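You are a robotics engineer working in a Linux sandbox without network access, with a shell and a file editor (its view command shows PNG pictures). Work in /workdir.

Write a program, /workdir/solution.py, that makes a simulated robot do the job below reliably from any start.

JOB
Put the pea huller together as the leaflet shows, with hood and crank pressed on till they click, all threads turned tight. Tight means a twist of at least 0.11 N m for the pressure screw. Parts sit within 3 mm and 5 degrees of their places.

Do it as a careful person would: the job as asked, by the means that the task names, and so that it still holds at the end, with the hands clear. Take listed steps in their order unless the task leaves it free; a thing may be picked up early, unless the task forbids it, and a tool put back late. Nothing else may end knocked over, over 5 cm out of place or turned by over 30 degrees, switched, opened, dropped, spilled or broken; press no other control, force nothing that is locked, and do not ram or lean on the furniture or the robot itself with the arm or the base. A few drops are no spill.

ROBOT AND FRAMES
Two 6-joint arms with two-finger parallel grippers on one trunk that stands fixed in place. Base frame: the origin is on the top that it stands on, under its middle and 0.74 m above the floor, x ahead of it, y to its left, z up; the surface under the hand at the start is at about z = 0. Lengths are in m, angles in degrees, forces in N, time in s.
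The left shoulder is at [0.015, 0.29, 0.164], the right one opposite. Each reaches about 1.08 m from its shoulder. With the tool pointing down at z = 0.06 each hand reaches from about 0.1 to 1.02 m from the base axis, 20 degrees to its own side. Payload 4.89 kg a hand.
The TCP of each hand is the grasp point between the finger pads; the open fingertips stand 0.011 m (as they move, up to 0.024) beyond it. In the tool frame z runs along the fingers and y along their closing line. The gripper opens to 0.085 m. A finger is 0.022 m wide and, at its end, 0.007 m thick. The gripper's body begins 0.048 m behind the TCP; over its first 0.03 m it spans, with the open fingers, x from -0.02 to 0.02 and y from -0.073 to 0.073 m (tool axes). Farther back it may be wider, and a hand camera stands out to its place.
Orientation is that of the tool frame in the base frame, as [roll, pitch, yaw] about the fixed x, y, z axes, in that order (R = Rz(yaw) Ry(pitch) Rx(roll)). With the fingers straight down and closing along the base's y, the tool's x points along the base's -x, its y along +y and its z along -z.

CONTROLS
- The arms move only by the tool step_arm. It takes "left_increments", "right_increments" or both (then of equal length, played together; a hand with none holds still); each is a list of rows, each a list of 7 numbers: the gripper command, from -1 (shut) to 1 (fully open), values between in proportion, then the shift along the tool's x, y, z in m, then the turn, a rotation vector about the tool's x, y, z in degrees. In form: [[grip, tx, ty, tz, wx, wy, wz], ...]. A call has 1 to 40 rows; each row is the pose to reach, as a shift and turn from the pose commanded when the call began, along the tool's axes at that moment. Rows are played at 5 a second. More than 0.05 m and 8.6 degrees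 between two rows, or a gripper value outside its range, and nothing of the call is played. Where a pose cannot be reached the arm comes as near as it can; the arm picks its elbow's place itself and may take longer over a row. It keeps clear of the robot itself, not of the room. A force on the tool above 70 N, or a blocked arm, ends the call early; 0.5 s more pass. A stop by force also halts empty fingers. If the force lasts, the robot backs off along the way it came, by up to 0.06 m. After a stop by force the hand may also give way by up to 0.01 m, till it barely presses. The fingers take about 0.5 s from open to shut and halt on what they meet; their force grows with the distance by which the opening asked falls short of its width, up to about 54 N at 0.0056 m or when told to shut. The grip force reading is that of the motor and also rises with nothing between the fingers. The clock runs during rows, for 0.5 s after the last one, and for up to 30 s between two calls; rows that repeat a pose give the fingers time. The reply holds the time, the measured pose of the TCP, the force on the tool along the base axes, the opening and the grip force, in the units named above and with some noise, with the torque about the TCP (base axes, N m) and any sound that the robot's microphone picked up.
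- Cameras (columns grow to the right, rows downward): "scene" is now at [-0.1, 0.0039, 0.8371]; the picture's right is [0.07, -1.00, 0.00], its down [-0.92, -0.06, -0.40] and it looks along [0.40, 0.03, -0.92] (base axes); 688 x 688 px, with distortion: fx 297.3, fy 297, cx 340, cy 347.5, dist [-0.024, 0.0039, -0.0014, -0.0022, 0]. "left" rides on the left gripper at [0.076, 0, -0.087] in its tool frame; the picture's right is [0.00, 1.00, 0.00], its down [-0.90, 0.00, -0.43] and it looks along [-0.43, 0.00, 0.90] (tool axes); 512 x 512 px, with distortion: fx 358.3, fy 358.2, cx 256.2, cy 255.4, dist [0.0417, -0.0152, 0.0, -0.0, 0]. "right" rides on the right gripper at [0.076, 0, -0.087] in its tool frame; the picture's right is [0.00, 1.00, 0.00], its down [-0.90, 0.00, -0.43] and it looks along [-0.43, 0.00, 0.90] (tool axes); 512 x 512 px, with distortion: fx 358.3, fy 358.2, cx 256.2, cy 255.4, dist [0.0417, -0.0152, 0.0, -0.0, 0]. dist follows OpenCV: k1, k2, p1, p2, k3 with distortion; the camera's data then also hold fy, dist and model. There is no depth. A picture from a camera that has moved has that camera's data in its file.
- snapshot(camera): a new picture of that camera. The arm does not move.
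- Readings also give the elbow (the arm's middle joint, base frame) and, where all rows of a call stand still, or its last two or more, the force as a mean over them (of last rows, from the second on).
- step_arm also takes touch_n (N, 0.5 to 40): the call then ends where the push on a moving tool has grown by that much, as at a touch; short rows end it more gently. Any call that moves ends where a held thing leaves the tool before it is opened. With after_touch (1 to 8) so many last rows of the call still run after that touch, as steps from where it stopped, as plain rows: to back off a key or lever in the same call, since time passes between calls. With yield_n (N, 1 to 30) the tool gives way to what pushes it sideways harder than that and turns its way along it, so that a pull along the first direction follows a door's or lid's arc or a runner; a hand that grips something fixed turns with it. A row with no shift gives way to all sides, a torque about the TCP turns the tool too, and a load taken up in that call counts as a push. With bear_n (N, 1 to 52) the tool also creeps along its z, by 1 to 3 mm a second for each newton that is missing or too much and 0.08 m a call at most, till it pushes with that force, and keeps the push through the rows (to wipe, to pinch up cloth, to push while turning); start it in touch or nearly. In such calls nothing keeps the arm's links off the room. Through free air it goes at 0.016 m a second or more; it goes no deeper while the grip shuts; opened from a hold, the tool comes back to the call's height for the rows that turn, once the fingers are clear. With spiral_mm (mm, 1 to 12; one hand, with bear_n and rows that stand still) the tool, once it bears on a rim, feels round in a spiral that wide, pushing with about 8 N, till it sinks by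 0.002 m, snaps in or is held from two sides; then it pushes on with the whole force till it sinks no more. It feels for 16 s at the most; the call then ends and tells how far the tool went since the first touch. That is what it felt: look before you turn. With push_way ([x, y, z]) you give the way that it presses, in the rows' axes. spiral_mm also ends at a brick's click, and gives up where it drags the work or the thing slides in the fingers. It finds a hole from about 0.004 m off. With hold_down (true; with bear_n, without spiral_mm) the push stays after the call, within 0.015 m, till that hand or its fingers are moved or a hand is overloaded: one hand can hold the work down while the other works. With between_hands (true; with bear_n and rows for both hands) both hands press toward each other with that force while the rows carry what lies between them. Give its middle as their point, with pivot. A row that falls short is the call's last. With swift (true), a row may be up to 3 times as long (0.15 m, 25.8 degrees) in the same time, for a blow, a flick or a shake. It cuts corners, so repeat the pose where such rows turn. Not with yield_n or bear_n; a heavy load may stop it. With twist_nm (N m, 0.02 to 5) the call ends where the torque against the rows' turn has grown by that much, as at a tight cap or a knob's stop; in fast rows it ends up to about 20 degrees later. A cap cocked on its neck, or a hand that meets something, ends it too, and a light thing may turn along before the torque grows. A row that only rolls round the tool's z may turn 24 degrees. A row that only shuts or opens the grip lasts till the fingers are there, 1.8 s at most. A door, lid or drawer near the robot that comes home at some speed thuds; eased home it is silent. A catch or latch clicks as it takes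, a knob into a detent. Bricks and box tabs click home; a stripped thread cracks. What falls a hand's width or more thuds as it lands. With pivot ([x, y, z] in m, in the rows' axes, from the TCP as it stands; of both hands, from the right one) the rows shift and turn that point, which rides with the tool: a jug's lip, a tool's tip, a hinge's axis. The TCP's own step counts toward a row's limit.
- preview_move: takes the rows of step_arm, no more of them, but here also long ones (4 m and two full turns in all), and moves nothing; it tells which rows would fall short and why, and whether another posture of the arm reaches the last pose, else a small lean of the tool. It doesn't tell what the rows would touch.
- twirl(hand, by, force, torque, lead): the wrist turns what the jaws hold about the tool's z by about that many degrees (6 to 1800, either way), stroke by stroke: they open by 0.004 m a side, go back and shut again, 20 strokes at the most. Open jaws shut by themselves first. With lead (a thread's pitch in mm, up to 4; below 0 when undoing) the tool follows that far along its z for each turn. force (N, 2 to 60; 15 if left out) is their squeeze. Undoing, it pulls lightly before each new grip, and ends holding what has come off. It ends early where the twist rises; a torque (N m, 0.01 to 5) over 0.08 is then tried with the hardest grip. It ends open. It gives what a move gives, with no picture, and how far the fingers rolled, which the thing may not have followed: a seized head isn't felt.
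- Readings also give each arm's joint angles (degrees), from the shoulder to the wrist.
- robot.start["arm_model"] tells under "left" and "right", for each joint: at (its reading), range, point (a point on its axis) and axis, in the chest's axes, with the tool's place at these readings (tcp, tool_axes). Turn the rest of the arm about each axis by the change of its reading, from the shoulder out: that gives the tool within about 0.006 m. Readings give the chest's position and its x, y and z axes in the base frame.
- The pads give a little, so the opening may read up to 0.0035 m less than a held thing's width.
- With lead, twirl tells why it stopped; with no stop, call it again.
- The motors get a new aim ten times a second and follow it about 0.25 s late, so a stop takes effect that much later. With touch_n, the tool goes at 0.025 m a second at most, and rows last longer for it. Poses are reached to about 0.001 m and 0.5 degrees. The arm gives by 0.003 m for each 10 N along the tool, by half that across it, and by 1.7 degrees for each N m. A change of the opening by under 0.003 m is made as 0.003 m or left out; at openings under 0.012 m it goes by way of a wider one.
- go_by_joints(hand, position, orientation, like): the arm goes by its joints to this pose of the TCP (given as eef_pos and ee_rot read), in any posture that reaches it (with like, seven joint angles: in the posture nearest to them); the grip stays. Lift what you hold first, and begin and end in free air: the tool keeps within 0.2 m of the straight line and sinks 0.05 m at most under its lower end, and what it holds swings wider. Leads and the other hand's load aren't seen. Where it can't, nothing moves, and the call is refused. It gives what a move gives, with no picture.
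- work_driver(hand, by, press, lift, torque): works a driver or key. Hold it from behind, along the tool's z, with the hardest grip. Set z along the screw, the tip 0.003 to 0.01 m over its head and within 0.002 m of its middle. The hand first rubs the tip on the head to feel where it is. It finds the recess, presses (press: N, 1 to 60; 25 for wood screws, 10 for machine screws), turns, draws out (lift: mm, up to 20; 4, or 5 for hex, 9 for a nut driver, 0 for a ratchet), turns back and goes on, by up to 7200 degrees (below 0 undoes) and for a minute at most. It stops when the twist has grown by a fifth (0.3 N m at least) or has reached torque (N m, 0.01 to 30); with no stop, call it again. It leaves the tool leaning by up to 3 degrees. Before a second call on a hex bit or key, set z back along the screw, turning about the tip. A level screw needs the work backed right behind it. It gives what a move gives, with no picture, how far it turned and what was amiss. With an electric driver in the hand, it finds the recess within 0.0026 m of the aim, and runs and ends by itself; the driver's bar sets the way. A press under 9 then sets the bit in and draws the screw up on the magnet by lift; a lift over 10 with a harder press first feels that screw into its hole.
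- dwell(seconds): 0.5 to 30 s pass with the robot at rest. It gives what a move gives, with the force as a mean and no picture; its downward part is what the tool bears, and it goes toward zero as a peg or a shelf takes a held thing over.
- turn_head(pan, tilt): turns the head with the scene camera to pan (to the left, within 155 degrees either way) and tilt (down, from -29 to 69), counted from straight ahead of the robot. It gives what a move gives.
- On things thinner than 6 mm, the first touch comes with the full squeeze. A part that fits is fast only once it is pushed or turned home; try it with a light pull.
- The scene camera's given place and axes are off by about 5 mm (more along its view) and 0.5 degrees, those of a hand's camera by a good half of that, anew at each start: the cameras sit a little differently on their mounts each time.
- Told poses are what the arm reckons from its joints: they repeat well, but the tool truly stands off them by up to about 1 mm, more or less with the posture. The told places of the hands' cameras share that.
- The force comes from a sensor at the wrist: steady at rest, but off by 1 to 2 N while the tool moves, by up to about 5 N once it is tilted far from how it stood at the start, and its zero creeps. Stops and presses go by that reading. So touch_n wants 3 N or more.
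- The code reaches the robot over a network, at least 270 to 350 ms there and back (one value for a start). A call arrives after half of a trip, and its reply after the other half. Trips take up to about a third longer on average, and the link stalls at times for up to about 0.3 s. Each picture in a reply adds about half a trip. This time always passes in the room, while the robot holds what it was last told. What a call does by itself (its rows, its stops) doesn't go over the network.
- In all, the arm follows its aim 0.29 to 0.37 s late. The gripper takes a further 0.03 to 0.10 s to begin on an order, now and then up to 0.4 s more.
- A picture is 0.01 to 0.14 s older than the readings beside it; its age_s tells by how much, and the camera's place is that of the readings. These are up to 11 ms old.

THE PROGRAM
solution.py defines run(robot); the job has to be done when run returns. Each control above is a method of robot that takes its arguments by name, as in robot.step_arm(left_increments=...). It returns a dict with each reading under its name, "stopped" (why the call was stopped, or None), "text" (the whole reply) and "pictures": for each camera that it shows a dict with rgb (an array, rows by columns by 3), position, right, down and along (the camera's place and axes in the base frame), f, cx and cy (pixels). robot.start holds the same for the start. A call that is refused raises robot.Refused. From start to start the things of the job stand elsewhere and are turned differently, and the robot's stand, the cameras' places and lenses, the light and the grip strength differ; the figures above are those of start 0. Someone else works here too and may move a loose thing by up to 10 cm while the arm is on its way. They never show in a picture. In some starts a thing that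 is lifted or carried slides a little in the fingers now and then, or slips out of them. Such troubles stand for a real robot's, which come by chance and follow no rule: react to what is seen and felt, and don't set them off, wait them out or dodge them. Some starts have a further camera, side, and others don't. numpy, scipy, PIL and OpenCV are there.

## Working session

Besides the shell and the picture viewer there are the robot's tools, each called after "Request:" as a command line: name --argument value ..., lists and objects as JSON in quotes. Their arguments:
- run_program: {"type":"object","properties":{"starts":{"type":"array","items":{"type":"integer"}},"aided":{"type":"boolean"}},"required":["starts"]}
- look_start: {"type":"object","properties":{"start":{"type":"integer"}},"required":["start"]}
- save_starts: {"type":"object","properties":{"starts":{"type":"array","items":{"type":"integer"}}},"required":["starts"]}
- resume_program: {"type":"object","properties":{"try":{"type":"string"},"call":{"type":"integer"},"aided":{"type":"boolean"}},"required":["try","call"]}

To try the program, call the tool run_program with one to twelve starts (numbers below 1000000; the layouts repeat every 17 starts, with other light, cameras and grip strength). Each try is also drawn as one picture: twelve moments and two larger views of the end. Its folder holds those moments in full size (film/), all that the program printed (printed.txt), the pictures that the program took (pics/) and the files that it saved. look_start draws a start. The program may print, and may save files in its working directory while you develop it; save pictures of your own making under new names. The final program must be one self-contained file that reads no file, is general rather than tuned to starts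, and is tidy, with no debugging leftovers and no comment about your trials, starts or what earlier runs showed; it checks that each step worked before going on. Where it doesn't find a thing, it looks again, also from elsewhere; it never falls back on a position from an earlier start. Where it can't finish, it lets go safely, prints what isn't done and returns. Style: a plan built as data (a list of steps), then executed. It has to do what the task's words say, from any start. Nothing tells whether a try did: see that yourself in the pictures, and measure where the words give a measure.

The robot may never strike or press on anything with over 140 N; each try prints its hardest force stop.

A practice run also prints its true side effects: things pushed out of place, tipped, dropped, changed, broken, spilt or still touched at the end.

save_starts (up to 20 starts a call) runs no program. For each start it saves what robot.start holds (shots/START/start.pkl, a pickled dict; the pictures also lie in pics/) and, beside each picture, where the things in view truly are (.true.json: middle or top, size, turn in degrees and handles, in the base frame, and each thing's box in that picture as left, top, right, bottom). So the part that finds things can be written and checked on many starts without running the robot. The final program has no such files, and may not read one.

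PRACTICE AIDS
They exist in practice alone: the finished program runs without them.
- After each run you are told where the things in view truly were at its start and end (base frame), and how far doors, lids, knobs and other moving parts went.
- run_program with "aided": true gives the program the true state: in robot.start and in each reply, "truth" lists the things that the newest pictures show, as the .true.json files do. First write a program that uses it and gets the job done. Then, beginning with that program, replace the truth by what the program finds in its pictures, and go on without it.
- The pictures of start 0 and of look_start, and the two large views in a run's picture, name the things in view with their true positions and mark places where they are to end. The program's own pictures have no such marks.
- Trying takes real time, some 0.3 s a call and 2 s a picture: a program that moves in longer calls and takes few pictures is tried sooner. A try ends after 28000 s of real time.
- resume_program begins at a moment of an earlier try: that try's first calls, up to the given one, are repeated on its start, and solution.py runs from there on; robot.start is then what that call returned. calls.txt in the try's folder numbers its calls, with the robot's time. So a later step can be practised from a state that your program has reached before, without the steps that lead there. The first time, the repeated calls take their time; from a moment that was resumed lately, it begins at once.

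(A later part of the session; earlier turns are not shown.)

```bash
cd /workdir; cat src/s7_scene.py; cat dev/hook.py
```

```text
# ---------------------------------------------------------------- knowing where things are

class Missing(Exception):
    """A thing that no view shows."""


# Places of the hand (x, y to its own side, z), with the bearing and the lean of its camera.
TOURS = ([(400, 520, 330, 0, -20), (400, 170, 330, 0, -20), (170, 170, 330, 0, -20)],
         [(330, 0, 300, 0, 0), (150, 200, 300, -90, -10), (330, 330, 300, 90, 0), (150, 700, 330, 0, -25),
          (-50, 200, 330, 0, -20)])
FRAME_VIEWS = (0, 0, 340), (-90, 20, 360), (90, 20, 360), (0, -10, 490)


def facing(point, look, lean, distance):
    """The tool pose from which the camera has a point in view at a distance, clear of the fingers."""
    return tool(*point, look, lean) @ pose(*-CAMERA[:3, 3]) @ CAMERA @ pose(0, 0.1 * distance, -distance) @ inv(CAMERA)


class Scene:
    def __init__(self, robot):
        self.sounds, self.things = [], []
        self.arms = [Arm(robot, side, self.sounds) for side in ("right", "left")]
        self.arm, self.table = self.arms[0], None

    def bodies(self, *but):
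        return [(thing.shape, thing.T) for thing in self.things if thing not in but]

    def obstacles(self, *but):
        return self.bodies(*but) + [(ROBOT, np.eye(4))]

    def free_height(self, hanging=25):
        """The height at which the TCP passes over the huller with something hanging below it."""
        tops = [thing.shape.heights(thing.T)[1] for thing in self.things if thing.kind != "leaflet"]
        return max([140, *tops]) + 30 + hanging

    def use(self, arm):
        for other in self.arms:
            if other is not arm:
                other.park()
        self.arm = arm

    def visit(self, T):
        self.arm.asked_opening = self.arm.WIDEST
        self.arm.travel(T, self.free_height())
        return self.arm.look()

    def visit_all(self, poses):
        return [self.visit(T) for T in poses if self.arm.can_reach([T], self.free_height())]

    def tour(self, arm, places):
        self.use(arm)
        return self.visit_all([tool(x, arm.sign * y, z, arm.sign * look, lean) for x, y, z, look, lean in places])

    def tours(self, places):
        return [view for arm in sorted(self.arms, key=lambda arm: arm is not self.arm) for view in self.tour(arm, places)]

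    def search(self, kind, views, *but):
        return Search(SHAPES[kind], views, self.bodies(*but), self.table)

    def note(self, kind, views):
        """Adds a thing that stands upright in the views."""
        search = self.search(kind, views)
        found = search.best(search.sightings(stances_of(kind)[:1]))
        if found.convincing:
            self.things.append(Thing(kind, found))
        return found.convincing

    def survey(self):
        """Both arms look over the table and measure the frame; then all that shows is noted."""
        views, spots = [], np.zeros((0, 2))
        for arm in self.arms:
            own = self.tour(arm, TOURS[0])
            spots = np.vstack([spots, measure_table(arm, own)])
            self.table = np.percentile(spots, (0.05, 99.95), axis=0) + [[-5], [5]]
            views += own
            if not (self.things or self.note("frame", views) or self.note("frame", self.tour(arm, TOURS[1]))):
                raise Missing("the frame was not found")
            views += self.measure_frame()
        missing = [kind for kind in STOCK if not self.note(kind, views)]
        if missing:
            views += self.tours(TOURS[1])
            for kind in missing:
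                self.note(kind, views)

    def measure_frame(self):
        """Views of the frame from three sides tell where it stands for this arm, and how its camera sits."""
        arm, frame = self.arm, self.things[0]
        views = self.visit_all([frame.T @ facing((-30, 0, 70), *view) for view in FRAME_VIEWS])
        arm.frame, agreed = calibrate(arm, frame.T, views)
        if len(views) < 2 or agreed < 0.5:
            raise Trouble("the frame could not be measured")
        frame.T = arm.frame
        return views

    def look_around(self, point, distance, count=3):
        """Views of a point from different sides, from the given distance or as near to it as there is room."""
        views, bodies = [], self.obstacles()
        for arm in sorted(self.arms, key=lambda arm: abs(norm(point[:2] - arm.shoulder) - 450) + 200 * (arm is not self.arm)):
            for look in 0, 90, -90, 180, 45, -45, 135, -135:
                for T in [facing(point, look, -5, distance + extra) for extra in (0, 60, 120)]:
                    if len(views) < count and np.isfinite(arm.effort(T)) and room(T, arm.WIDEST, bodies) > 20:
                        self.use(arm)
                        views += self.visit_all([T])
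                        break
        return views

    def sight(self, kind, views, seats, around=None):
        """The best pose of a part in the views: in its seat, lying on the table or anywhere else."""
        search = self.search(kind, views)
        found = search.sightings(stances_of(kind), around) + search.sightings((), around)
        return search.best(found + [search.refine(self.arm.frame @ seat, True, 0) for seat in seats])

    def seek(self, kind, seats, point=None):
        """Looks for a part round a point and then all over the table, and examines the likeliest spot closely."""
        rounds = [lambda: self.look_around(point, 340, 2)] if point is not None else []
        rounds += [lambda places=places: self.tours(places) for places in TOURS]
        for look in rounds:
            views, spot = look(), None
            for close in False, True, True:
                views = self.look_around(spot, 200) if close else views
                found = self.sight(kind, views, seats, spot) if views else None
                if found is None or found.colour < 0.2:
                    break
                if close and found.convincing:
                    self.things.append(Thing(kind, found, views))
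                    return self.things[-1]
                spot = apply(found.T, SHAPES[kind].centre)
        raise Missing(f"the {kind} was not found")

    def confirm(self, part, view, leeway, rivals=False):
        """Measures a part anew; it has to lie as it was thought to, and no rival pose may suit the view better."""
        search = self.search(part.kind, [view], part)
        T = self.search(part.kind, [view, *part.views[:2]], part).refine(part.T, True).T if part.aloft else part.T
        found = search.refine(T, doubt=-0.05)
        if not found.convincing or part.shape.mismatch(found.T, part.T) > leeway:
            raise Trouble("it does not lie where it was seen")
        if rivals:
            rival = search.best([found, *search.sightings(stances_of(part.kind), part.centre, 30)])
            if part.shape.mismatch(rival.T, found.T) > 3:
                raise Trouble("it may lie another way round")
        part.T = T if part.aloft else found.T

    def sits(self, part, views):
        """Whether the views show a fitted part in its place."""
        seat = self.arm.frame @ part.step.settled
        T, agreed = fit(part.shape, seat, views, (3, 3, 0, 0, 0, 3), others=self.bodies(part))
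        return agreed > 0.55 and part.shape.mismatch(T, seat) < 3


# ======== development hooks
import pickle, time, traceback
np.set_printoptions(precision=1, suppress=True, linewidth=200)
LOG = {'n': 0, 'truth': [], 'all': {}, 'tag': 'survey', 'job': None, 't0': time.time()}
NAMES = {'pea pan': 'pan', 'white drive roller': 'white roller', 'black rubber roller': 'black roller', 'bearing block': 'block', 'feed chute': 'chute',
         'huller hood': 'hood', 'pressure screw': 'screw', 'huller crank': 'crank', 'huller leaflet': 'leaflet', 'roller rest': 'roller rest', 'screw holder': 'screw holder'}
import builtins
LOGFILE = []
def print(*a, show=False):
    if not LOGFILE: LOGFILE.append(open('log.txt', 'w', buffering=1))
    builtins.print(*a, file=LOGFILE[0])
    if show or str(a[0]).startswith(('The ', 'Stopped', 'While')): builtins.print(*[str(x).split('; the commanded')[0].replace('. Looking again.', '')[:130] for x in a])
class Spy:
    def __init__(s, robot): s.r = robot; s.start = robot.start; s.Refused = robot.Refused; s.calls = 0
    def __getattr__(s, name):
        def call(**kw):
            s.calls += 1
            r = getattr(s.r, name)(**kw)
            if name == 'snapshot':
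                LOG['truth'] = r.get('truth') or []; LOG['pic'] = r['pictures'][kw['camera']]
            elif name == 'preview_move':
                print(f'[{s.calls}] preview', r['text'][:230].replace('\n', ' '))
            else:
                h = kw.get('hand') or ('left' if 'left_increments' in kw else 'right')
                extra = [l.replace('the force on the tool changed by as much as was asked', 'TOUCH').split('; the commanded')[0][:150] for l in r['text'].split('\n') if not l.startswith(('left_', 'right_', 'clock', 'chest', 'head', 'left joints', 'right joints'))]
                opts = {k: v for k, v in kw.items() if 'increments' not in k and k not in ('hand', 'push_way')}
                print(f"[{s.calls}] {r['clock']:.0f}s {h[0]} n{len(kw.get(h + '_increments', ()))} {opts or ''} {np.array(r[h + '_eef_pos']) * 1000} {np.array(r[h + '_ee_rot'])} F{np.array(r[h + '_wrist_force'])} w{r[h + '_gripper_width'] * 1000:.1f}/{r[h + '_gripper_force']:.0f}", *extra)
            return r
        return call
_look = Arm.look
def look(self):
    v = _look(self); job = LOG['job']; LOG['n'] += 1
    pic = {k: x for k, x in LOG['pic'].items() if k != 'rgb'}
    v.name = name = f"v{LOG['n']:03d}_{LOG['tag']}"
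    pickle.dump({'pic': pic, 'png': cv2.imencode('.png', v.rgb)[1], 'truth': LOG['truth'], 'side': self.side, 'hand': self.T, 'opening': self.opening, 'mount': self.mount,
                 'things': [(t.kind, t.T, t.step is not None) for t in job.things], 'frame': self.frame, 'hue': self.table_hue, 'table': job.table}, open(name + '.pkl', 'wb'))
    v.truth = LOG['truth']
    print('  VIEW', name, *[f"{np.array(t['centre']) * 1000} y{t['yaw']:.0f} t{t['tilt']}" for t in v.truth if NAMES[t['name']].replace(' ', '') == name.split('_')[-1]])
    return v
Arm.look = look
def tagged(name):
    f = getattr(Job, name)
    def g(self, *a, **k):
        old = LOG['tag']; kind = next((x.kind for x in a if hasattr(x, 'kind')), a[0] if a and isinstance(a[0], str) else '')
        LOG['tag'] = name + ('_' + kind.replace(' ', '') if kind else ''); print('>>', LOG['tag'], f"real {time.time() - LOG['t0']:.0f} cpu {time.process_time():.0f}")
        try:
            r = f(self, *a, **k)
            if name == 'choose' and r: print('  CHOICE', self.arm.side, 'w', r.grip.width, 'cost', r.grip.cost, 'spread', r.spread, 'tilts', np.array([tilt(a[0].T @ r.grip.T), tilt(r.place.T @ r.grip.T)]), 'to', ps(r.place.T))
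            if name == 'in_hand' and r is not a[1]: print('  SLID', kind, step_between(np.eye(4), r @ inv(a[1])), show=True)
            if name == 'sits' and not r: print('  NOT SITTING', kind, show=True)
            return r
        finally: LOG['tag'] = old
    setattr(Job, name, g)
def ps(T): return np.r_[T[:3, 3], Rotation.from_matrix(T[:3, :3]).as_euler('xyz', degrees=True)]
for n in ('measure_frame', 'pick', 'in_hand', 'check', 'choose', 'lower', 'seek', 'review', 'sits', 'back_off', 'approach'):
    if hasattr(Job, n): tagged(n)
_init = Job.__init__
def init(self, robot): LOG['job'] = self; _init(self, robot)
Job.__init__ = init
def nm(shape): return [n for n, s in SHAPES.items() if s is shape][0]
def sg(s): return f"{ps(s.T)} {'aloft ' if s.aloft else ''}a{s.agreement:.2f} c{s.colour:.2f} s{s.share:.2f} d{s.doubt:.2f}"
_fit = fit
def fit(shape, T, views, *a, **k):
    U, ag = _fit(shape, T, views, *a, **k)
    if not LOG.get('quiet'): print('  fit', nm(shape), ps(U), 'moved', step_between(T, U), f'mis {shape.mismatch(U, T):.1f} agree {ag:.2f}')
    return U, ag
_sightings, _best = Search.sightings, Search.best
def sightings(self, *a, **k):
    LOG['quiet'] = True
    try: return _sightings(self, *a, **k)
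    finally: LOG['quiet'] = False
def best(self, ss):
    r = _best(self, ss)
    if not LOG.get('quiet'):
        rest = [s for s in ss if self.shape.mismatch(s.T, r.T) > 3]
        print('  BEST', nm(self.shape), sg(r), '| next', sg(_best(self, rest + [r._replace(doubt=9)])) if rest else '')
    return r
Search.sightings, Search.best = sightings, best
_run = run
def run(robot):
    try: _run(Spy(robot))
    except Exception: print('EXC', traceback.format_exc()); print('EXC', traceback.format_exc()[-300:], show=True)
    job = LOG['job']
    for a in job.arms: print('mount', a.side, step_between(CAMERA, a.mount), None if a.frame is None else ps(a.frame))
    print('real', round(time.time() - LOG['t0']), 'cpu', round(time.process_time()))
```

```bash
cd /workdir; cat src/s8_job.py
```

```text
# ---------------------------------------------------------------- handling the parts

Place = namedtuple("Place", "T way force short cost")
Choice = namedtuple("Choice", "grip spread place")

# How much wider than a part the fingers open, the least room round the hand, and the price of making do with that.
SQUEEZES = (18, 6, 0), (18, 1.5, 0.7), (9, 1, 1.8)
RELEASE = 11
NUDGES = (0, 0), (1.2, 0), (-1.2, 0), (0, 1.2), (0, -1.2), (0, 0)
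PUSHES = 16, 24, 32, 40, 46, 52, 52
TORQUE, PITCH, CRANK_RADIUS = 0.2, 2.0, 55


class Job(Scene):
    def shifted(self, T, offset):
        """T, shifted along the frame's axes."""
        return pose(*self.arm.frame[:3, :3] @ offset) @ T

    # -------- where a part can go

    def seats(self, part, step, arm):
        """The places of a part in the huller; only the nearest one if the part is almost there."""
        seats = [arm.frame @ seat @ twin for seat in step.seats for twin in KINDS[part.kind].twins]
        if self.at_seat(part, step):
            seats = [min(seats, key=lambda T: apart(T, part.T)[1])]
        way = step.way[-1:] if self.at_seat(part, step) else step.way
        return [Place(T, [self.shifted(T, offset) for offset in way], step.force, step.short, 0) for T in seats]

    def at_seat(self, part, step):
        seats = [self.arm.frame @ seat @ twin for seat in step.seats for twin in KINDS[part.kind].twins]
        return any(gap < 28 and turn < 25 for gap, turn in (apart(T, part.T) for T in seats))

    def spots(self, part, arm):
        """Free places on the table, the cheaper the nearer to upright they bring a part."""
        grid = np.mgrid[120:421:20, -420:421:20, 10:11].reshape(3, -1).T
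        free = np.min([shape.distance(apply(inv(T), grid)) for shape, T in self.obstacles(part)], 0) - part.shape.radius
        price = (60 - free).clip(0) / 20 + norm(grid - part.centre, axis=1) / 300 + np.abs(grid[:, 1]) / 300
        price[(free < 5) | (np.abs(norm(grid[:, :2] - arm.shoulder, axis=1) - 480) > 180)] = np.inf
        places = []
        for _ in range(3):
            k = np.argmin(price)
            for stance, regrips in KINDS[part.kind].stances:
                centred = pose(*-apply(stance, part.shape.centre)[:2]) @ stance
                for T in [pose(*grid[k, :2], 0, yaw) @ centred for yaw in range(0, 360, 30)]:
                    places.append(Place(T, [pose(z=25) @ T], 5, 8, price[k] + 15 * regrips))
            price[norm(grid - grid[k], axis=1) < 90] = np.inf
        return places

    def choose(self, part, places_for):
        """The easiest arm, grip and place that leave room for the hand and are within reach, or None."""
        kind, bodies = KINDS[part.kind], self.obstacles(part)
        places = {arm: places_for(arm) for arm in self.arms}
        starts, grips, options = part.T @ kind.twins, np.array([grip.T for grip in kind.grips]), []
        for arm in self.arms:
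            picks = arm.effort(starts[:, None] @ grips) + 0.5 * (arm is not self.arm)
            puts = arm.effort(np.array([place.T for place in places[arm]])[:, None] @ grips)
            puts += [[place.cost] for place in places[arm]]
            for g, grip in enumerate(kind.grips):
                for s, p in product(np.argsort(picks[:, g])[:9], np.argsort(puts[:, g])[:24]):
                    cost = picks[s, g] + puts[p, g] + grip.cost
                    options += [(cost + extra, arm, g, s, p, *rest) for *rest, extra in SQUEEZES if cost < np.inf]

        @lru_cache(maxsize=None)
        def pick_room(g, s, spread):
            T, width = starts[s] @ grips[g], kind.grips[g].width
            stages = (0, width), (0, width + spread), (-45, width + spread + 10), (-110, Arm.WIDEST)
            return least(room(T @ pose(z=z), min(opening, Arm.WIDEST), bodies) for z, opening in stages)

        @lru_cache(maxsize=None)
        def put_room(arm, g, p):
            place, width = places[arm][p], kind.grips[g].width
            stages = (0, width), (0, width + RELEASE), (-45, width + RELEASE)
            return least(room(place.T @ grips[g] @ pose(z=z), opening, bodies) for z, opening in stages)

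        @lru_cache(maxsize=None)
        def can_pick(arm, g, s):
            return arm.can_reach([starts[s] @ grips[g] @ pose(z=z) for z in (-110, 0)], self.free_height())

        @lru_cache(maxsize=None)
        def can_put(arm, g, p):
            return arm.can_reach([T @ grips[g] for T in (*places[arm][p].way, places[arm][p].T)], self.free_height(50))

        for _, arm, g, s, p, spread, margin in sorted(options, key=lambda option: option[0]):
            if pick_room(g, s, spread) > margin and put_room(arm, g, p) > 0.5 and straddles(part.kind, g, spread):
                self.use(arm)
                if can_pick(arm, g, s) and can_put(arm, g, p):
                    part.T = starts[s]
                    return Choice(kind.grips[g], spread, places[arm][p])
                if can_pick.cache_info().misses + can_put.cache_info().misses > 60:
                    break
        return None

    # -------- moving a part

    def pick(self, part, grip, spread):
        """Looks at the part twice on the way down and grips it. Returns its pose in the hand."""
        arm = self.arm
        self.confirm(part, self.visit(part.T @ grip.T @ pose(z=-110)), 10, rivals=not part.views)
        arm.asked_opening = grip.width + spread + 10
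        arm.go(part.T @ grip.T @ pose(z=-45))
        self.confirm(part, arm.look(), 3)
        arm.asked_opening, T = grip.width + spread, part.T @ grip.T
        arm.go(T @ pose(z=-38), within=0.8)
        if arm.feel(T, 8, pace=5) > 2:
            raise Trouble("the fingers met something on their way down")
        arm.grasp(grip.width)
        return twist(step_between(arm.T, T) * (1, 0, 1, 0, 1, 0)) @ inv(grip.T)

    def in_hand(self, part, held):
        """The part's pose in the hand, corrected if it has slid between the pads."""
        view = self.arm.look()
        T, agreed = fit(part.shape, view.hand @ held, [view], (4, 0, 6, 0, 5, 0), view.hand, self.bodies(), (12, 8, 5, 3, 2, 2))
        slid = agreed > 0.6 and part.shape.mismatch(T, view.hand @ held) > 1.2
        return inv(view.hand) @ T if slid else held

    def carry(self, part, held, way):
        """Lifts the part, carries it over everything and goes along the way."""
        arm = self.arm
        if arm.feel(pose(z=25) @ arm.aim, 15, pace=8) > 10:
            raise Trouble("it is caught on something")
        hanging = max(T[2, 3] - part.shape.heights(T @ held)[0] for T in (arm.T, way[0] @ inv(held)))
        arm.travel(way[0] @ inv(held), self.free_height(max(hanging, 30)))
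        for T in way[1:]:
            arm.go(T @ inv(held), pace=20)

    def lower(self, part, held, place):
        """Moves the part into its place by touch, trying a little to each side if it sticks."""
        arm, gate = self.arm, place.way[-1]
        inward = unit(place.T[:3, 3] - gate[:3, 3])
        for a, b in NUDGES:
            nudge = pose(a, b, 0) if abs(inward[2]) > 0.5 else pose(a, 0, b)
            if apart(arm.T @ held, gate)[0] < 8:
                held = self.in_hand(part, held)
                arm.go(nudge @ gate @ inv(held), pace=10, within=0.6)
            if arm.feel(pose(*3 * inward) @ nudge @ place.T @ inv(held), place.force) - 3 < place.short:
                part.T = arm.T @ held
                return
            arm.go(nudge @ gate @ inv(held), pace=10, within=4)
        raise Trouble("it did not go into its place")

    def move(self, part, choice, lift=True):
        """Brings a part to a place and keeps hold of it; one that will not go in is put back."""
        grip, spread, place = choice
        held = self.pick(part, grip, spread)
        back = Place(part.T, [pose(z=25) @ part.T], 5, np.inf, 0)
        self.things.remove(part)
        try:
            if lift:
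                self.carry(part, held, place.way)
            self.lower(part, held, place)
        except Trouble:
            if lift and self.arm.load:
                self.carry(part, held, back.way)
                self.lower(part, held, back)
            raise
        self.things.append(part)
        part.aloft, part.views = False, []

    def bring(self, part, step):
        """Brings a part into the huller, by way of the table where no one grip does that."""
        for _ in range(4):
            near = self.at_seat(part, step)
            choice = self.choose(part, lambda arm: self.seats(part, step, arm)) if near or not part.aloft else None
            if choice:
                self.move(part, choice, lift=not near)
                return choice.grip
            choice = self.choose(part, lambda arm: self.spots(part, arm))
            if not choice:
                break
            self.move(part, choice)
            self.arm.let_go(choice.grip.width + RELEASE)
        raise Trouble("no grip reaches it")

    # -------- the ways to finish a step

    def approach(self, part, poses, opening):
        """Takes the easiest of some tool poses, given in the frame, and stops short of it with the fingers opened."""
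        bodies = self.obstacles(part)
        options = [(arm.effort(T) + apart(arm.T, T)[1] / 100 + 2 * (arm is not self.arm), arm, T)
                   for arm in self.arms for T in arm.frame @ np.array(poses)]
        for effort, arm, T in sorted(options, key=lambda option: option[0]):
            if effort < np.inf and room(T, opening, bodies) > 1:
                self.use(arm)
                if arm.can_reach([T @ pose(z=-35), T], self.free_height()):
                    if apart(arm.T, T)[0] > 60 or apart(arm.T, T)[1] > 30:
                        arm.travel(T @ pose(z=-35), self.free_height())
                    arm.grip(opening)
                    arm.go(T @ pose(z=-30), within=0.8)
                    return T
        raise Trouble("no hand gets at it")

    def press(self, way):
        """Pushes harder and harder till the part is heard to click home."""
        way = self.arm.frame[:3, :3] @ way
        for force in PUSHES:
            if self.sounds[-1:] in (["snap"], ["click"]):
                break
            self.arm.bear(way, force)
        self.arm.bear(way, 2)
        if self.sounds[-1:] not in (["snap"], ["click"]):
            raise Trouble("it did not click")

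    def set_down(self, part, step, grip):
        self.arm.let_go(grip.width + RELEASE)

    def snap_hood(self, part, step, grip):
        """Presses on the middle of the hood with the fingertips."""
        self.arm.let_go(grip.width + RELEASE)
        top = part.shape.heights(step.settled)[1] + fingertip(0)
        T = self.approach(part, [tool(0, 0, top, look) for look in range(0, 360, 90)], 0)
        self.arm.feel(pose(z=-4) @ T, 5, pace=4)
        self.press((0, 0, -1))
        self.arm.go(pose(z=40) @ T, pace=10, within=4)

    def tighten(self, part, step, grip):
        """Turns a screw in by its knob, gripped straight from above, till it is tight."""
        knob = tool(*step.settled[:2, 3], part.T[2, 3] + 15.5 + fingertip(25.4))
        if tilt(self.arm.T) > 2 or apart(self.arm.T, self.arm.frame @ knob)[0] > 2.5:
            self.arm.let_go(grip.width + RELEASE)
            T = self.approach(part, [knob @ pose(yaw=yaw) for yaw in range(0, 360, 45)], 44)
            self.arm.feel(T, 8, pace=5)
            self.arm.grasp(25.4)
        tight = any(self.arm.twirl(TORQUE, PITCH) for _ in range(5))
        self.arm.let_go(44)
        if not tight:
            raise Trouble("it did not turn tight")

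    def snap_crank(self, part, step, grip):
        """Pushes the crank home, then leads its handle round till it hangs down."""
        self.press((0, 1, 0))
        self.arm.let_go(grip.width + RELEASE)
        spoke = (inv(self.arm.frame) @ part.T)[:3, 0]
        start = np.degrees(np.arctan2(-spoke[2], spoke[0]) + np.pi / 2) % 360 - 90
        angles = np.linspace(start, 90, int(abs(start - 90) / 5) + 2)
        handles = [apply(step.seats[0] @ pose(pitch=angle), (CRANK_RADIUS, -50, 0)) for angle in angles]
        T = self.approach(part, [tool(*handles[0], 90, lean) @ pose(z=6 - fingertip(20)) for lean in (15, 25, 35)], 36)
        arm, arc = self.arm, [self.shifted(T, handle - handles[0]) for handle in handles]
        arm.feel(T, 8, pace=5)
        arm.grasp(20)
        steep = int(np.sum(np.abs(angles - 90) >= 60))
        arm.follow(arc[:steep])
        arm.grip(23.5)
        arm.follow([self.shifted(T, (-1.7 * np.sign(90 - start), 0, 0)) for T in arc[steep:] + arc[-1:] * 2])
        arm.let_go(36)

    # -------- one step of the plan

    def check(self, part):
        arm = self.arm
        arm.asked_opening = arm.WIDEST
        arm.go(arm.aim @ pose(z=-60))
        if not (self.sits(part, [arm.look()]) or self.sits(part, self.look_around(part.centre, 220))):
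            raise Trouble("it does not sit in its place")

    def back_off(self):
        """Lets go and draws the hand up."""
        arm = self.arm
        arm.grip(min(arm.opening + RELEASE, arm.WIDEST))
        arm.play(line(arm.aim, arm.aim @ pose(z=-30), pace=10))
        arm.play(line(arm.aim, at_height(arm.aim, max(arm.aim[2, 3], self.free_height()))))

    def perform(self, step, point=None):
        """Fits one part. After any trouble the part is sought afresh, starting where it was last known to be."""
        self.sounds.clear()
        finished = point is not None
        part = next((thing for thing in self.things if thing.kind == step.kind and not thing.step and not finished), None)
        for _ in range(8):
            try:
                part = part or self.seek(step.kind, step.seats, point)
                if finished and part.shape.mismatch(part.T, self.arm.frame @ step.settled) < 3:
                    return part.fit(step, self.arm.frame)
                finished = False
                step.finish(self, part, step, self.bring(part, step))
                finished = True
                part.fit(step, self.arm.frame)
                return self.check(part)
            except Trouble as trouble:
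                print(f"The {step.kind}: {trouble}. Looking again.")
                if part:
                    point = part.centre if part in self.things else at_height(self.arm.T, 20)[:3, 3]
                self.things, part = [thing for thing in self.things if thing is not part], None
                self.back_off()
        raise Trouble(f"the {step.kind} could not be fitted")

    def review(self):
        """Looks the finished huller over, and fits again what has come out of its place."""
        views = self.look_around(apply(self.arm.frame, (-50, -20, 70)), 330, 2)
        for part in [thing for thing in self.things if thing.step and thing.step.shows]:
            if not (self.sits(part, views) or self.sits(part, self.look_around(part.centre, 220))):
                self.things.remove(part)
                self.perform(part.step, part.centre)

    def stand_down(self):
        for move in self.back_off, *(arm.park for arm in sorted(self.arms, key=lambda arm: arm is not self.arm)):
            try:
                move()
            except Trouble as trouble:
                print(f"While clearing the hands: {trouble}.")


# ---------------------------------------------------------------- the plan

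class Step:
    """A part, its seat in the frame, and the way there as offsets from the seat.

    It goes in with `force` and may stop `short` of the seat before `finish` takes over; then it lies as `settled`.
    `turns` are further angles about the rollers' axis at which it goes on; `shows` tells if it stays in sight.
    """

    def __init__(self, kind, seat, way, finish=Job.set_down, force=8, short=2.5, settled=None, turns=(), shows=True):
        self.kind, self.way, self.finish, self.force, self.short, self.shows = kind, way, finish, force, short, shows
        self.seats = [seat @ pose(pitch=turn) for turn in (0, *turns)]
        self.settled = seat if settled is None else settled


PLAN = [
    Step("pan", pose(-67.7, 0, 8), [(-30, 0, 140), (-30, 0, 16), (0, 0, 14)], force=5),
    Step("white roller", pose(0, 0, 80), [(0, 0, 68)], shows=False),
    Step("black roller", pose(0, 0, 110), [(0, 0, 38)], shows=False),
    Step("block", pose(0, -57, 116), [(0, 0, 26)], shows=False),
    Step("block", pose(0, 57, 116), [(0, 0, 26)], shows=False),
    Step("chute", pose(-34, 0, 67.5), [(0, 0, 26)], settled=pose(-34, 0, 67.7, pitch=-3.2)),
    Step("hood", pose(0, 0, 128), [(0, 0, 26)], Job.snap_hood, short=3.5),
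    Step("screw", pose(0, -57, 147), [(0, 0, 20)], Job.tighten, force=4, short=8),
    Step("screw", pose(0, 57, 147), [(0, 0, 20)], Job.tighten, force=4, short=8),
    Step("crank", pose(0, -71, 80), [(0, -26, 0)], Job.snap_crank, force=6, short=4,
         settled=pose(0, -71, 80, pitch=90), turns=range(15, 181, 15)),
]


def run(robot):
    job = Job(robot)
    try:
        job.survey()
        for step in PLAN:
            job.perform(step)
        job.review()
    except (Trouble, Missing) as trouble:
        done = [thing.step for thing in job.things]
        print(f"Stopped: {trouble}. Not done: {', '.join(step.kind for step in PLAN if step not in done) or 'the last check'}.")
    job.stand_down()
```

```bash
cd /workdir; for s in 12 13 14 15 16 9; do echo "=== $s"; cat runs/022_start$s/printed.txt | cut -c1-170 | head -50; tail -1 runs/022_start$s/log.txt; done; ls runs/022_start12 | head -100
```

```text
=== 12
The pan: it may lie another way round
  SLID pan [ 3.3  0.  -4.4  0.   0.4 -0. ]
  SLID pan [ 2.4  0.  -2.5  0.   2.1 -0. ]
  SLID pan [-2.7 -0.   5.  -0.   1.8  0. ]
  SLID pan [-0.8 -0.   2.4  0.   5.7 -0. ]
The pan: it did not go into its place
  SLID pan [-3.7  0.   6.3  0.  -1.2 -0. ]
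  SLID white roller [-0.1 -0.   2.   0.  -1.5  0. ]
  SLID screw [ 0.4 -0.  -0.6  0.   1.4 -0. ]
The crank: the fingers closed to 0 mm instead of 20 mm
The crank: the fingers closed to 0 mm instead of 20 mm
solution.py:1017: UserWarning: Gimbal lock detected. Setting third angle to zero since it is not possible to uniquely determine all angles.
  T, agreed = fit(part.shape, seat, views, (3, 3, 0, 0, 0, 3), others=self.bodies(part))
real 1527 cpu 143
=== 13
  SLID pan [-0.2  0.   1.  -0.  -0.5  0. ]
  SLID white roller [-1.   0.   2.3 -0.  -1.6  0. ]
  SLID black roller [-0.4  0.   1.7 -0.  -1.4  0. ]
  SLID hood [ 0.1 -0.   0.7  0.  -1.3  0. ]
  SLID crank [ 2.3 -0.  -4.2  0.   3.3 -0. ]
The crank: the fingers closed to 0 mm instead of 20 mm
solution.py:1017: UserWarning: Gimbal lock detected. Setting third angle to zero since it is not possible to uniquely determine all angles.
  T, agreed = fit(part.shape, seat, views, (3, 3, 0, 0, 0, 3), others=self.bodies(part))
real 1201 cpu 103
=== 14
The pan: it may lie another way round
  SLID white roller [-0.1 -0.   2.6  0.  -1.4  0. ]
  SLID block [ 1.9 -0.  -2.2  0.  -1.3 -0. ]
  SLID screw [ 0.7 -0.  -1.6  0.   1.   0. ]
solution.py:1017: UserWarning: Gimbal lock detected. Setting third angle to zero since it is not possible to uniquely determine all angles.
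  T, agreed = fit(part.shape, seat, views, (3, 3, 0, 0, 0, 3), others=self.bodies(part))
real 1111 cpu 105
=== 15
  SLID pan [ 2.7  0.  -3.3  0.   0.1 -0. ]
  SLID pan [ 1.4  0.  -1.   0.  -0.7  0. ]
  SLID pan [ 2.1  0.  -1.3 -0.  -0.4 -0. ]
The pan: it did not go into its place
  SLID pan [ 2.4  0.  -3.4 -0.   0.   0. ]
  SLID pan [ 0.9 -0.  -1.2  0.   0.6 -0. ]
  SLID pan [ 1.9  0.  -2.7 -0.   0.9  0. ]
The pan: it did not go into its place
  SLID pan [ 3.4 -0.  -5.   0.   0.2 -0. ]
  SLID pan [ 2.   0.  -2.6 -0.   0.2  0. ]
The pan: it did not go into its place
The pan: it slipped out of the fingers
The pan: no grip reaches it
The pan: no grip reaches it
The pan: no grip reaches it
The pan: no grip reaches it
Stopped: the pan could not be fitted. Not done: pan, white roller, black roller, block, block, chute, hood, screw, screw, crank.
real 1103 cpu 163
=== 16
  SLID pan [-2.6 -0.   5.8  0.  -2.3 -0. ]
  SLID white roller [-1.1 -0.   0.6  0.  -0.3 -0. ]
  SLID block [-1.5  0.   1.9 -0.   0.1  0. ]
  SLID chute [-0.5  0.   1.6 -0.  -0.6  0. ]
  SLID screw [-1.1  0.   1.1 -0.   0.6 -0. ]
The crank: the fingers closed to 0 mm instead of 20 mm
solution.py:1017: UserWarning: Gimbal lock detected. Setting third angle to zero since it is not possible to uniquely determine all angles.
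  T, agreed = fit(part.shape, seat, views, (3, 3, 0, 0, 0, 3), others=self.bodies(part))
real 1177 cpu 104
=== 9
The black roller: it may lie another way round
  SLID black roller [-0.6 -0.   0.9  0.  -0.9  0. ]
The block: it may lie another way round
The block: it slipped out of the fingers
  SLID block [-3.5  0.   3.3 -0.   2.7 -0. ]
  SLID block [-0.1  0.   1.1 -0.  -1.1 -0. ]
  SLID block [-4.2  0.   4.8 -0.   3.5 -0. ]
The block: it did not go into its place
  SLID block [-2.2  0.   1.9 -0.   1.3 -0. ]
  SLID block [-2.3  0.   2.2 -0.   2.6 -0. ]
The block: it did not go into its place
  SLID block [-5.1  0.   6.5  0.   3.8 -0. ]
  SLID block [-3.8  0.   5.8  0.   1.6 -0. ]
The block: it did not go into its place
The block: it slipped out of the fingers
solution.py:1439: UserWarning: Gimbal lock detected. Setting third angle to zero since it is not possible to uniquely determine all angles.
  print('  BEST', nm(self.shape), sg(r), '| next', sg(_best(self, rest + [r._replace(doubt=9)])) if rest else '')
The block: no grip reaches it
The block: it did not go into its place
Stopped: the block could not be fitted. Not done: block, block, chute, hood, screw, screw, crank.
real 2005 cpu 169
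calls.txt
film
film.png
log.txt
pics
printed.txt
solution.py
v001_survey.pkl
v002_survey.pkl
v003_survey.pkl
v004_measure_frame.pkl
v005_measure_frame.pkl
v006_measure_frame.pkl
v007_measure_frame.pkl
v008_survey.pkl
v009_survey.pkl
v010_survey.pkl
v011_measure_frame.pkl
v012_measure_frame.pkl
v013_measure_frame.pkl
v014_measure_frame.pkl
v015_pick_pan.pkl
v016_seek_pan.pkl
v017_seek_pan.pkl
v018_seek_pan.pkl
v019_seek_pan.pkl
v020_seek_pan.pkl
v021_pick_pan.pkl
v022_pick_pan.pkl
v023_in_hand_pan.pkl
v024_in_hand_pan.pkl
v025_in_hand_pan.pkl
v026_in_hand_pan.pkl
v027_in_hand_pan.pkl
v028_in_hand_pan.pkl
v029_in_hand_pan.pkl
v030_seek_pan.pkl
v031_seek_pan.pkl
v032_seek_pan.pkl
v033_seek_pan.pkl
v034_seek_pan.pkl
v035_pick_pan.pkl
v036_pick_pan.pkl
v037_in_hand_pan.pkl
v038_check_pan.pkl
v039_pick_whiteroller.pkl
v040_pick_whiteroller.pkl
v041_in_hand_whiteroller.pkl
v042_check_whiteroller.pkl
v043_pick_blackroller.pkl
v044_pick_blackroller.pkl
v045_in_hand_blackroller.pkl
v046_check_blackroller.pkl
v047_pick_block.pkl
v048_pick_block.pkl
v049_in_hand_block.pkl
v050_check_block.pkl
v051_pick_block.pkl
v052_pick_block.pkl
v053_in_hand_block.pkl
v054_check_block.pkl
v055_pick_chute.pkl
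v056_pick_chute.pkl
v057_in_hand_chute.pkl
v058_check_chute.pkl
v059_pick_hood.pkl
v060_pick_hood.pkl
v061_in_hand_hood.pkl
v062_check_hood.pkl
v063_pick_screw.pkl
v064_pick_screw.pkl
v065_in_hand_screw.pkl
v066_check_screw.pkl
v067_pick_screw.pkl
v068_pick_screw.pkl
v069_in_hand_screw.pkl
v070_check_screw.pkl
v071_pick_crank.pkl
v072_pick_crank.pkl
v073_in_hand_crank.pkl
v074_seek_crank.pkl
v075_seek_crank.pkl
v076_seek_crank.pkl
v077_seek_crank.pkl
v078_seek_crank.pkl
v079_pick_crank.pkl
v080_pick_crank.pkl
v081_seek_crank.pkl
v082_seek_crank.pkl
v083_seek_crank.pkl
v084_seek_crank.pkl
v085_seek_crank.pkl
v086_pick_crank.pkl
v087_pick_crank.pkl
v088_check_crank.pkl
v089_review.pkl
v090_review.pkl
```

```bash
cd /workdir; grep -n -A45 '>> choose_pan' runs/022_start12/log.txt | cut -c1-220 | head -90
```

```text
69:>> choose_pan real 304 cpu 78
70-[53] preview every row is in reach
71-[54] preview left hand would fall short: row 25 (row 25: the arm would meet the robot's body; short by 0.034 m and 0.0 degrees; another posture of the arm reaches the last pose)
72-[55] 135s l n20  [380.3 490.2 422.4] [-179.8   -5.9 -118.8] F[ 0.3 -0.4  0.1] w85.3/0
73-[56] 141s l n20  [-65.  896.2 391.5] [179.9  -0.9 -58. ] F[ 0.1 -0.1  0. ] w85.3/0
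74-[57] 144s l n8  [-269.8  780.5  379.6] [180.   -0.3 -40.1] F[ 0.6 -0.1  0.3] w85.3/0
75-[58] preview every row is in reach
76-[59] preview every row is in reach
77-  CHOICE right w 17.2 cost 0.0 spread 18 tilts [0. 0.] to [ 122.2 -100.8    8.    -0.     0.     0. ]
78->> pick_pan real 335 cpu 79
79-[60] 149s r n20  [ 379.6 -743.4  298.7] [179.9   0.1 143.9] F[ 0.4  0.4 -0.5] w85.3/0
80-[61] 154s r n20  [322.  -23.4 204.2] [179.9  -0.2 -94.6] F[ 0.   0.7 -0.2] w85.3/0
81-[62] 156s r n4  [253.3  14.2 150.6] [180.   -0.1 -83.2] F[-0.1  0.7  0.2] w85.3/0
82-  VIEW v015_pick_pan
83-  fit pan [245.4  84.9   0.   -0.   -0.   96.3] moved [ 0.2  0.1  0.   0.  -0.  -0.5] mis 0.9 agree 0.73
84-  BEST pan [245.   86.1  35.5 180.   -0.  -83.1] a0.77 c0.68 s0.17 d0.00 | next [245.   86.5  35.5 180.   -0.   96.9] a0.76 c0.67 s0.17 d0.00
85-The pan: it may lie another way round. Looking again.
86->> back_off real 347 cpu 80
87-[64] 160s r n3  [253.5  13.9 150.5] [180.    0.  -83.2] F[-0.2  0.8  0.4] w85.3/0
88-[65] 161s r n4  [253.6  13.8 180.4] [180.    0.  -83.2] F[ 0.2  0.8 -0.8] w85.3/0
89-[66] 163s r n1  [253.7  13.8 195.5] [-179.9    0.   -83.2] F[-0.5  1.2 -0.7] w85.3/0
90->> seek_pan real 351 cpu 80
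91-[67] preview every row is in reach
92-[68] 167s r n16  [229.1  66.4 255.7] [-179.9   -5.1 -179.9] F[ 0.4  1.  -0.4] w85.3/0
93-  VIEW v016_seek_pan
94-[70] preview every row is in reach
95-[71] 172s r n15  [247.8  47.1 255.3] [180.   -5.  -89.9] F[-0.2  1.   0. ] w85.3/0
96-  VIEW v017_seek_pan
97-  fit pan [ 123.  -100.     6.6   -1.1   -1.4    0.3] moved [ 0.8  0.8 -1.4 -1.1 -1.4  0.3] mis 3.7 agree 0.49
98-  BEST pan [246.3  86.1  35.5 180.   -0.   96.5] a0.75 c0.86 s0.43 d0.00 | next [243.3  86.   35.5 180.   -0.   96.9] a0.75 c0.85 s0.42 d0.00
99-[73] preview every row is in reach
100-[74] 182s r n16  [265.5  68.  118.8] [-179.9   -5.2  179.9] F[0.2 1.1 0.1] w85.3/0
101-  VIEW v018_seek_pan
102-[76] preview every row is in reach
103-[77] 187s r n17  [248.6  85.  118.9] [-179.9   -4.9  -90.1] F[-0.6  0.5 -0.1] w85.3/0
104-  VIEW v019_seek_pan
105-[79] preview every row is in reach
106-[80] 193s r n20  [248.   60.8 195.1] [-180.    -5.   145.4] F[0.1 1.9 0.2] w85.3/0
107-[81] 196s r n10  [248.7  50.4 119.3] [-179.7   -5.1   90. ] F[-0.8  1.   0.5] w85.3/0
108-  VIEW v020_seek_pan
109-  fit pan [ 118.5 -102.1   10.3   -3.7    1.6    0.4] moved [-3.7 -1.3  2.3 -3.8  1.6  0.4] mis 6.5 agree 0.56
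110-  BEST pan [245.3  85.2  -0.   -0.    0.   96.6] a0.72 c0.90 s0.74 d0.00 | next [245.4  85.2  -0.    0.    0.  -83.3] a0.67 c0.82 s0.67 d0.00
111:>> choose_pan real 394 cpu 92
112-[83] preview every row is in reach
113-[84] preview every row is in reach
114-  CHOICE right w 17.2 cost 0.0 spread 18 tilts [0. 0.] to [ 122.2 -100.8    8.    -0.     0.     0. ]
115->> pick_pan real 400 cpu 92
116-[85] 209s r n20  [252.3  26.6 194.6] [ 180.    -1.6 -145.4] F[-0.6  1.3  0. ] w85.3/0
117-[86] 212s r n11  [253.   14.6 150. ] [-180.     0.1  -83.5] F[0.2 1.1 0.7] w85.3/0
118-  VIEW v021_pick_pan
119-  fit pan [245.6  84.4  -0.   -0.    0.   96.5] moved [-0.8 -0.1 -0.  -0.   0.  -0.2] mis 0.9 agree 0.82
120-[88] 215s r n3  [253.2  14.2  84.7] [-180.     0.1  -83.6] F[0.3 0.8 0.3] w45.2/0
121-  VIEW v022_pick_pan
122-  fit pan [245.3  84.9  -0.   -0.   -0.   96.5] moved [ 0.5  0.2  0.  -0.  -0.   0. ] mis 0.6 agree 0.80
123-[90] 217s r n2  [253.3  13.9  78.4] [-180.     0.1  -83.6] F[0.  1.  0.6] w35.4/0
124-[91] 219s r n8 {'touch_n': 8} [253.4  14.1  40.1] [-180.     0.1  -83.6] F[-0.2  1.1  0.2] w35.4/0
125-[92] 221s r n3  [253.4  14.   40.1] [-180.     0.1  -83.6] F[-0.6  0.4  2. ] w18.0/60
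126-[93] 223s r n4 {'touch_n': 15} [253.4  13.7  65. ] [-180.     0.   -83.6] F[-0.2  1.  -1.5] w18.0/60
127-[94] 228s r n19  [  20.9 -100.9  187.9] [ 179.9    0.  -179.8] F[-0.3  1.5 -1. ] w18.0/60
128-[95] 230s r n8  [  21.5 -100.9   64.7] [ 179.9    0.1 -179.7] F[ 0.1  0.9 -0.9] w18.0/60
129-[96] 232s r n3  [  50.8 -100.6   62.3] [ 179.9    0.1 -179.7] F[-0.8  1.  -1.1] w18.0/60
130->> lower_pan real 429 cpu 93
131->> in_hand_pan real 429 cpu 93
132-  VIEW v023_in_hand_pan
133-  fit pan [ 118.6 -100.2   26.     0.     0.5    0.3] moved [-3.6  0.   3.9 -0.   0.4  0. ] mis 4.5 agree 0.66
134-  SLID pan [ 3.3  0.  -4.4  0.   0.4 -0. ]
135-[98] 234s r n2  [  51.8 -100.8   57.8] [-179.8    0.4  180. ] F[-8.4  1.6  0.9] w18.0/60
136-[99] 235s r n2  [  51.9 -101.    58. ] [ 179.9    0.1 -180. ] F[-18.6   0.    2.7] w18.0/60
137-[100] 236s r n2  [  51.9 -101.    57.8] [ 179.8    0.1 -180. ] F[-25.2   0.6   4.1] w18.0/60
138-[101] 238s r n6 {'touch_n': 5} [  51.9 -100.9   57.4] [ 179.8    0.2 -180. ] F[-1.2  1.2 -1.1] w18.0/60 stopped in row 3 (right hand): TOUCH
139-[102] 240s r n6 {'touch_n': 5} [  52.  -100.6   51.7] [ 179.8    0.2 -180. ] F[-0.8  1.  -1.5] w18.0/60 stopped in row 4 (right hand): TOUCH
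140-[103] 241s r n4 {'touch_n': 5} [  52.1 -101.6   48.8] [ 179.9    0.1 -180. ] F[-3.8  1.7 -1.3] w18.0/60 stopped in row 3 (right hand): TOUCH
141-[104] 242s r n3 {'touch_n': 5} [  52.1 -101.6   48.6] [ 179.9    0.2 -180. ] F[-4.1  1.5 -0.9] w18.0/60 stopped in row 3 (right hand): TOUCH
142-[105] 244s r n2  [  52.1 -101.1   55.6] [-180.    0. -180.] F[-12.5   1.4  -4.7] w18.0/60
143->> in_hand_pan real 446 cpu 93
144-  VIEW v024_in_hand_pan
145-  fit pan [ 119.8 -101.1   18.9   -0.1    0.7    0. ] moved [-0.1  0.  -0.3 -0.   0.2  0. ] mis 0.4 agree 0.74
146-[107] 246s r n2  [  51.9 -101.    56.8] [-179.5   -0.2 -180. ] F[-22.5   1.4  -6.7] w18.0/60
147-[108] 247s r n2  [  52.2 -101.    58.1] [-179.8    0.3 -179.9] F[-33.8   2.1  -6.2] w18.0/60
148-[109] 248s r n2  [  52.4 -101.    57.5] [ 180.     0.5 -179.9] F[-46.4   2.4  -3.3] w18.0/60
149-[110] 250s r n6 {'touch_n': 5} [  54.3 -101.4   55.4] [ 180.     0.5 -179.9] F[-0.1  1.  -0.8] w18.0/60 stopped in row 3 (right hand): TOUCH
150-[111] 252s r n5 {'touch_n': 5} [  54.1 -100.6   48.7] [ 180.     0.5 -179.9] F[-0.7  0.6  0.7] w18.0/60 stopped in row 5 (right hand): TOUCH
151-[112] 253s r n3 {'touch_n': 5} [  54.4 -100.3   48.5] [ 179.8    0.6 -179.9] F[0.4 1.2 1. ] w18.0/60 stopped in row 3 (right hand): TOUCH
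152-[113] 254s r n2  [  54.4 -101.9   57.5] [-179.6    0.4 -179.9] F[-3.3  1.2 -2.2] w18.0/60
153->> in_hand_pan real 460 cpu 93
154-  VIEW v025_in_hand_pan
155-  fit pan [ 118.5 -102.1   21.6   -0.5    2.2    0.1] moved [-3.9  0.   0.  -0.   2.1 -0. ] mis 3.7 agree 0.60
156-[115] 256s r n2  [  53.  -101.2   57.6] [-179.6    0.6 -179.9] F[ 0.3  1.2 -1.5] w18.0/60
--
230:>> choose_pan real 577 cpu 105
```

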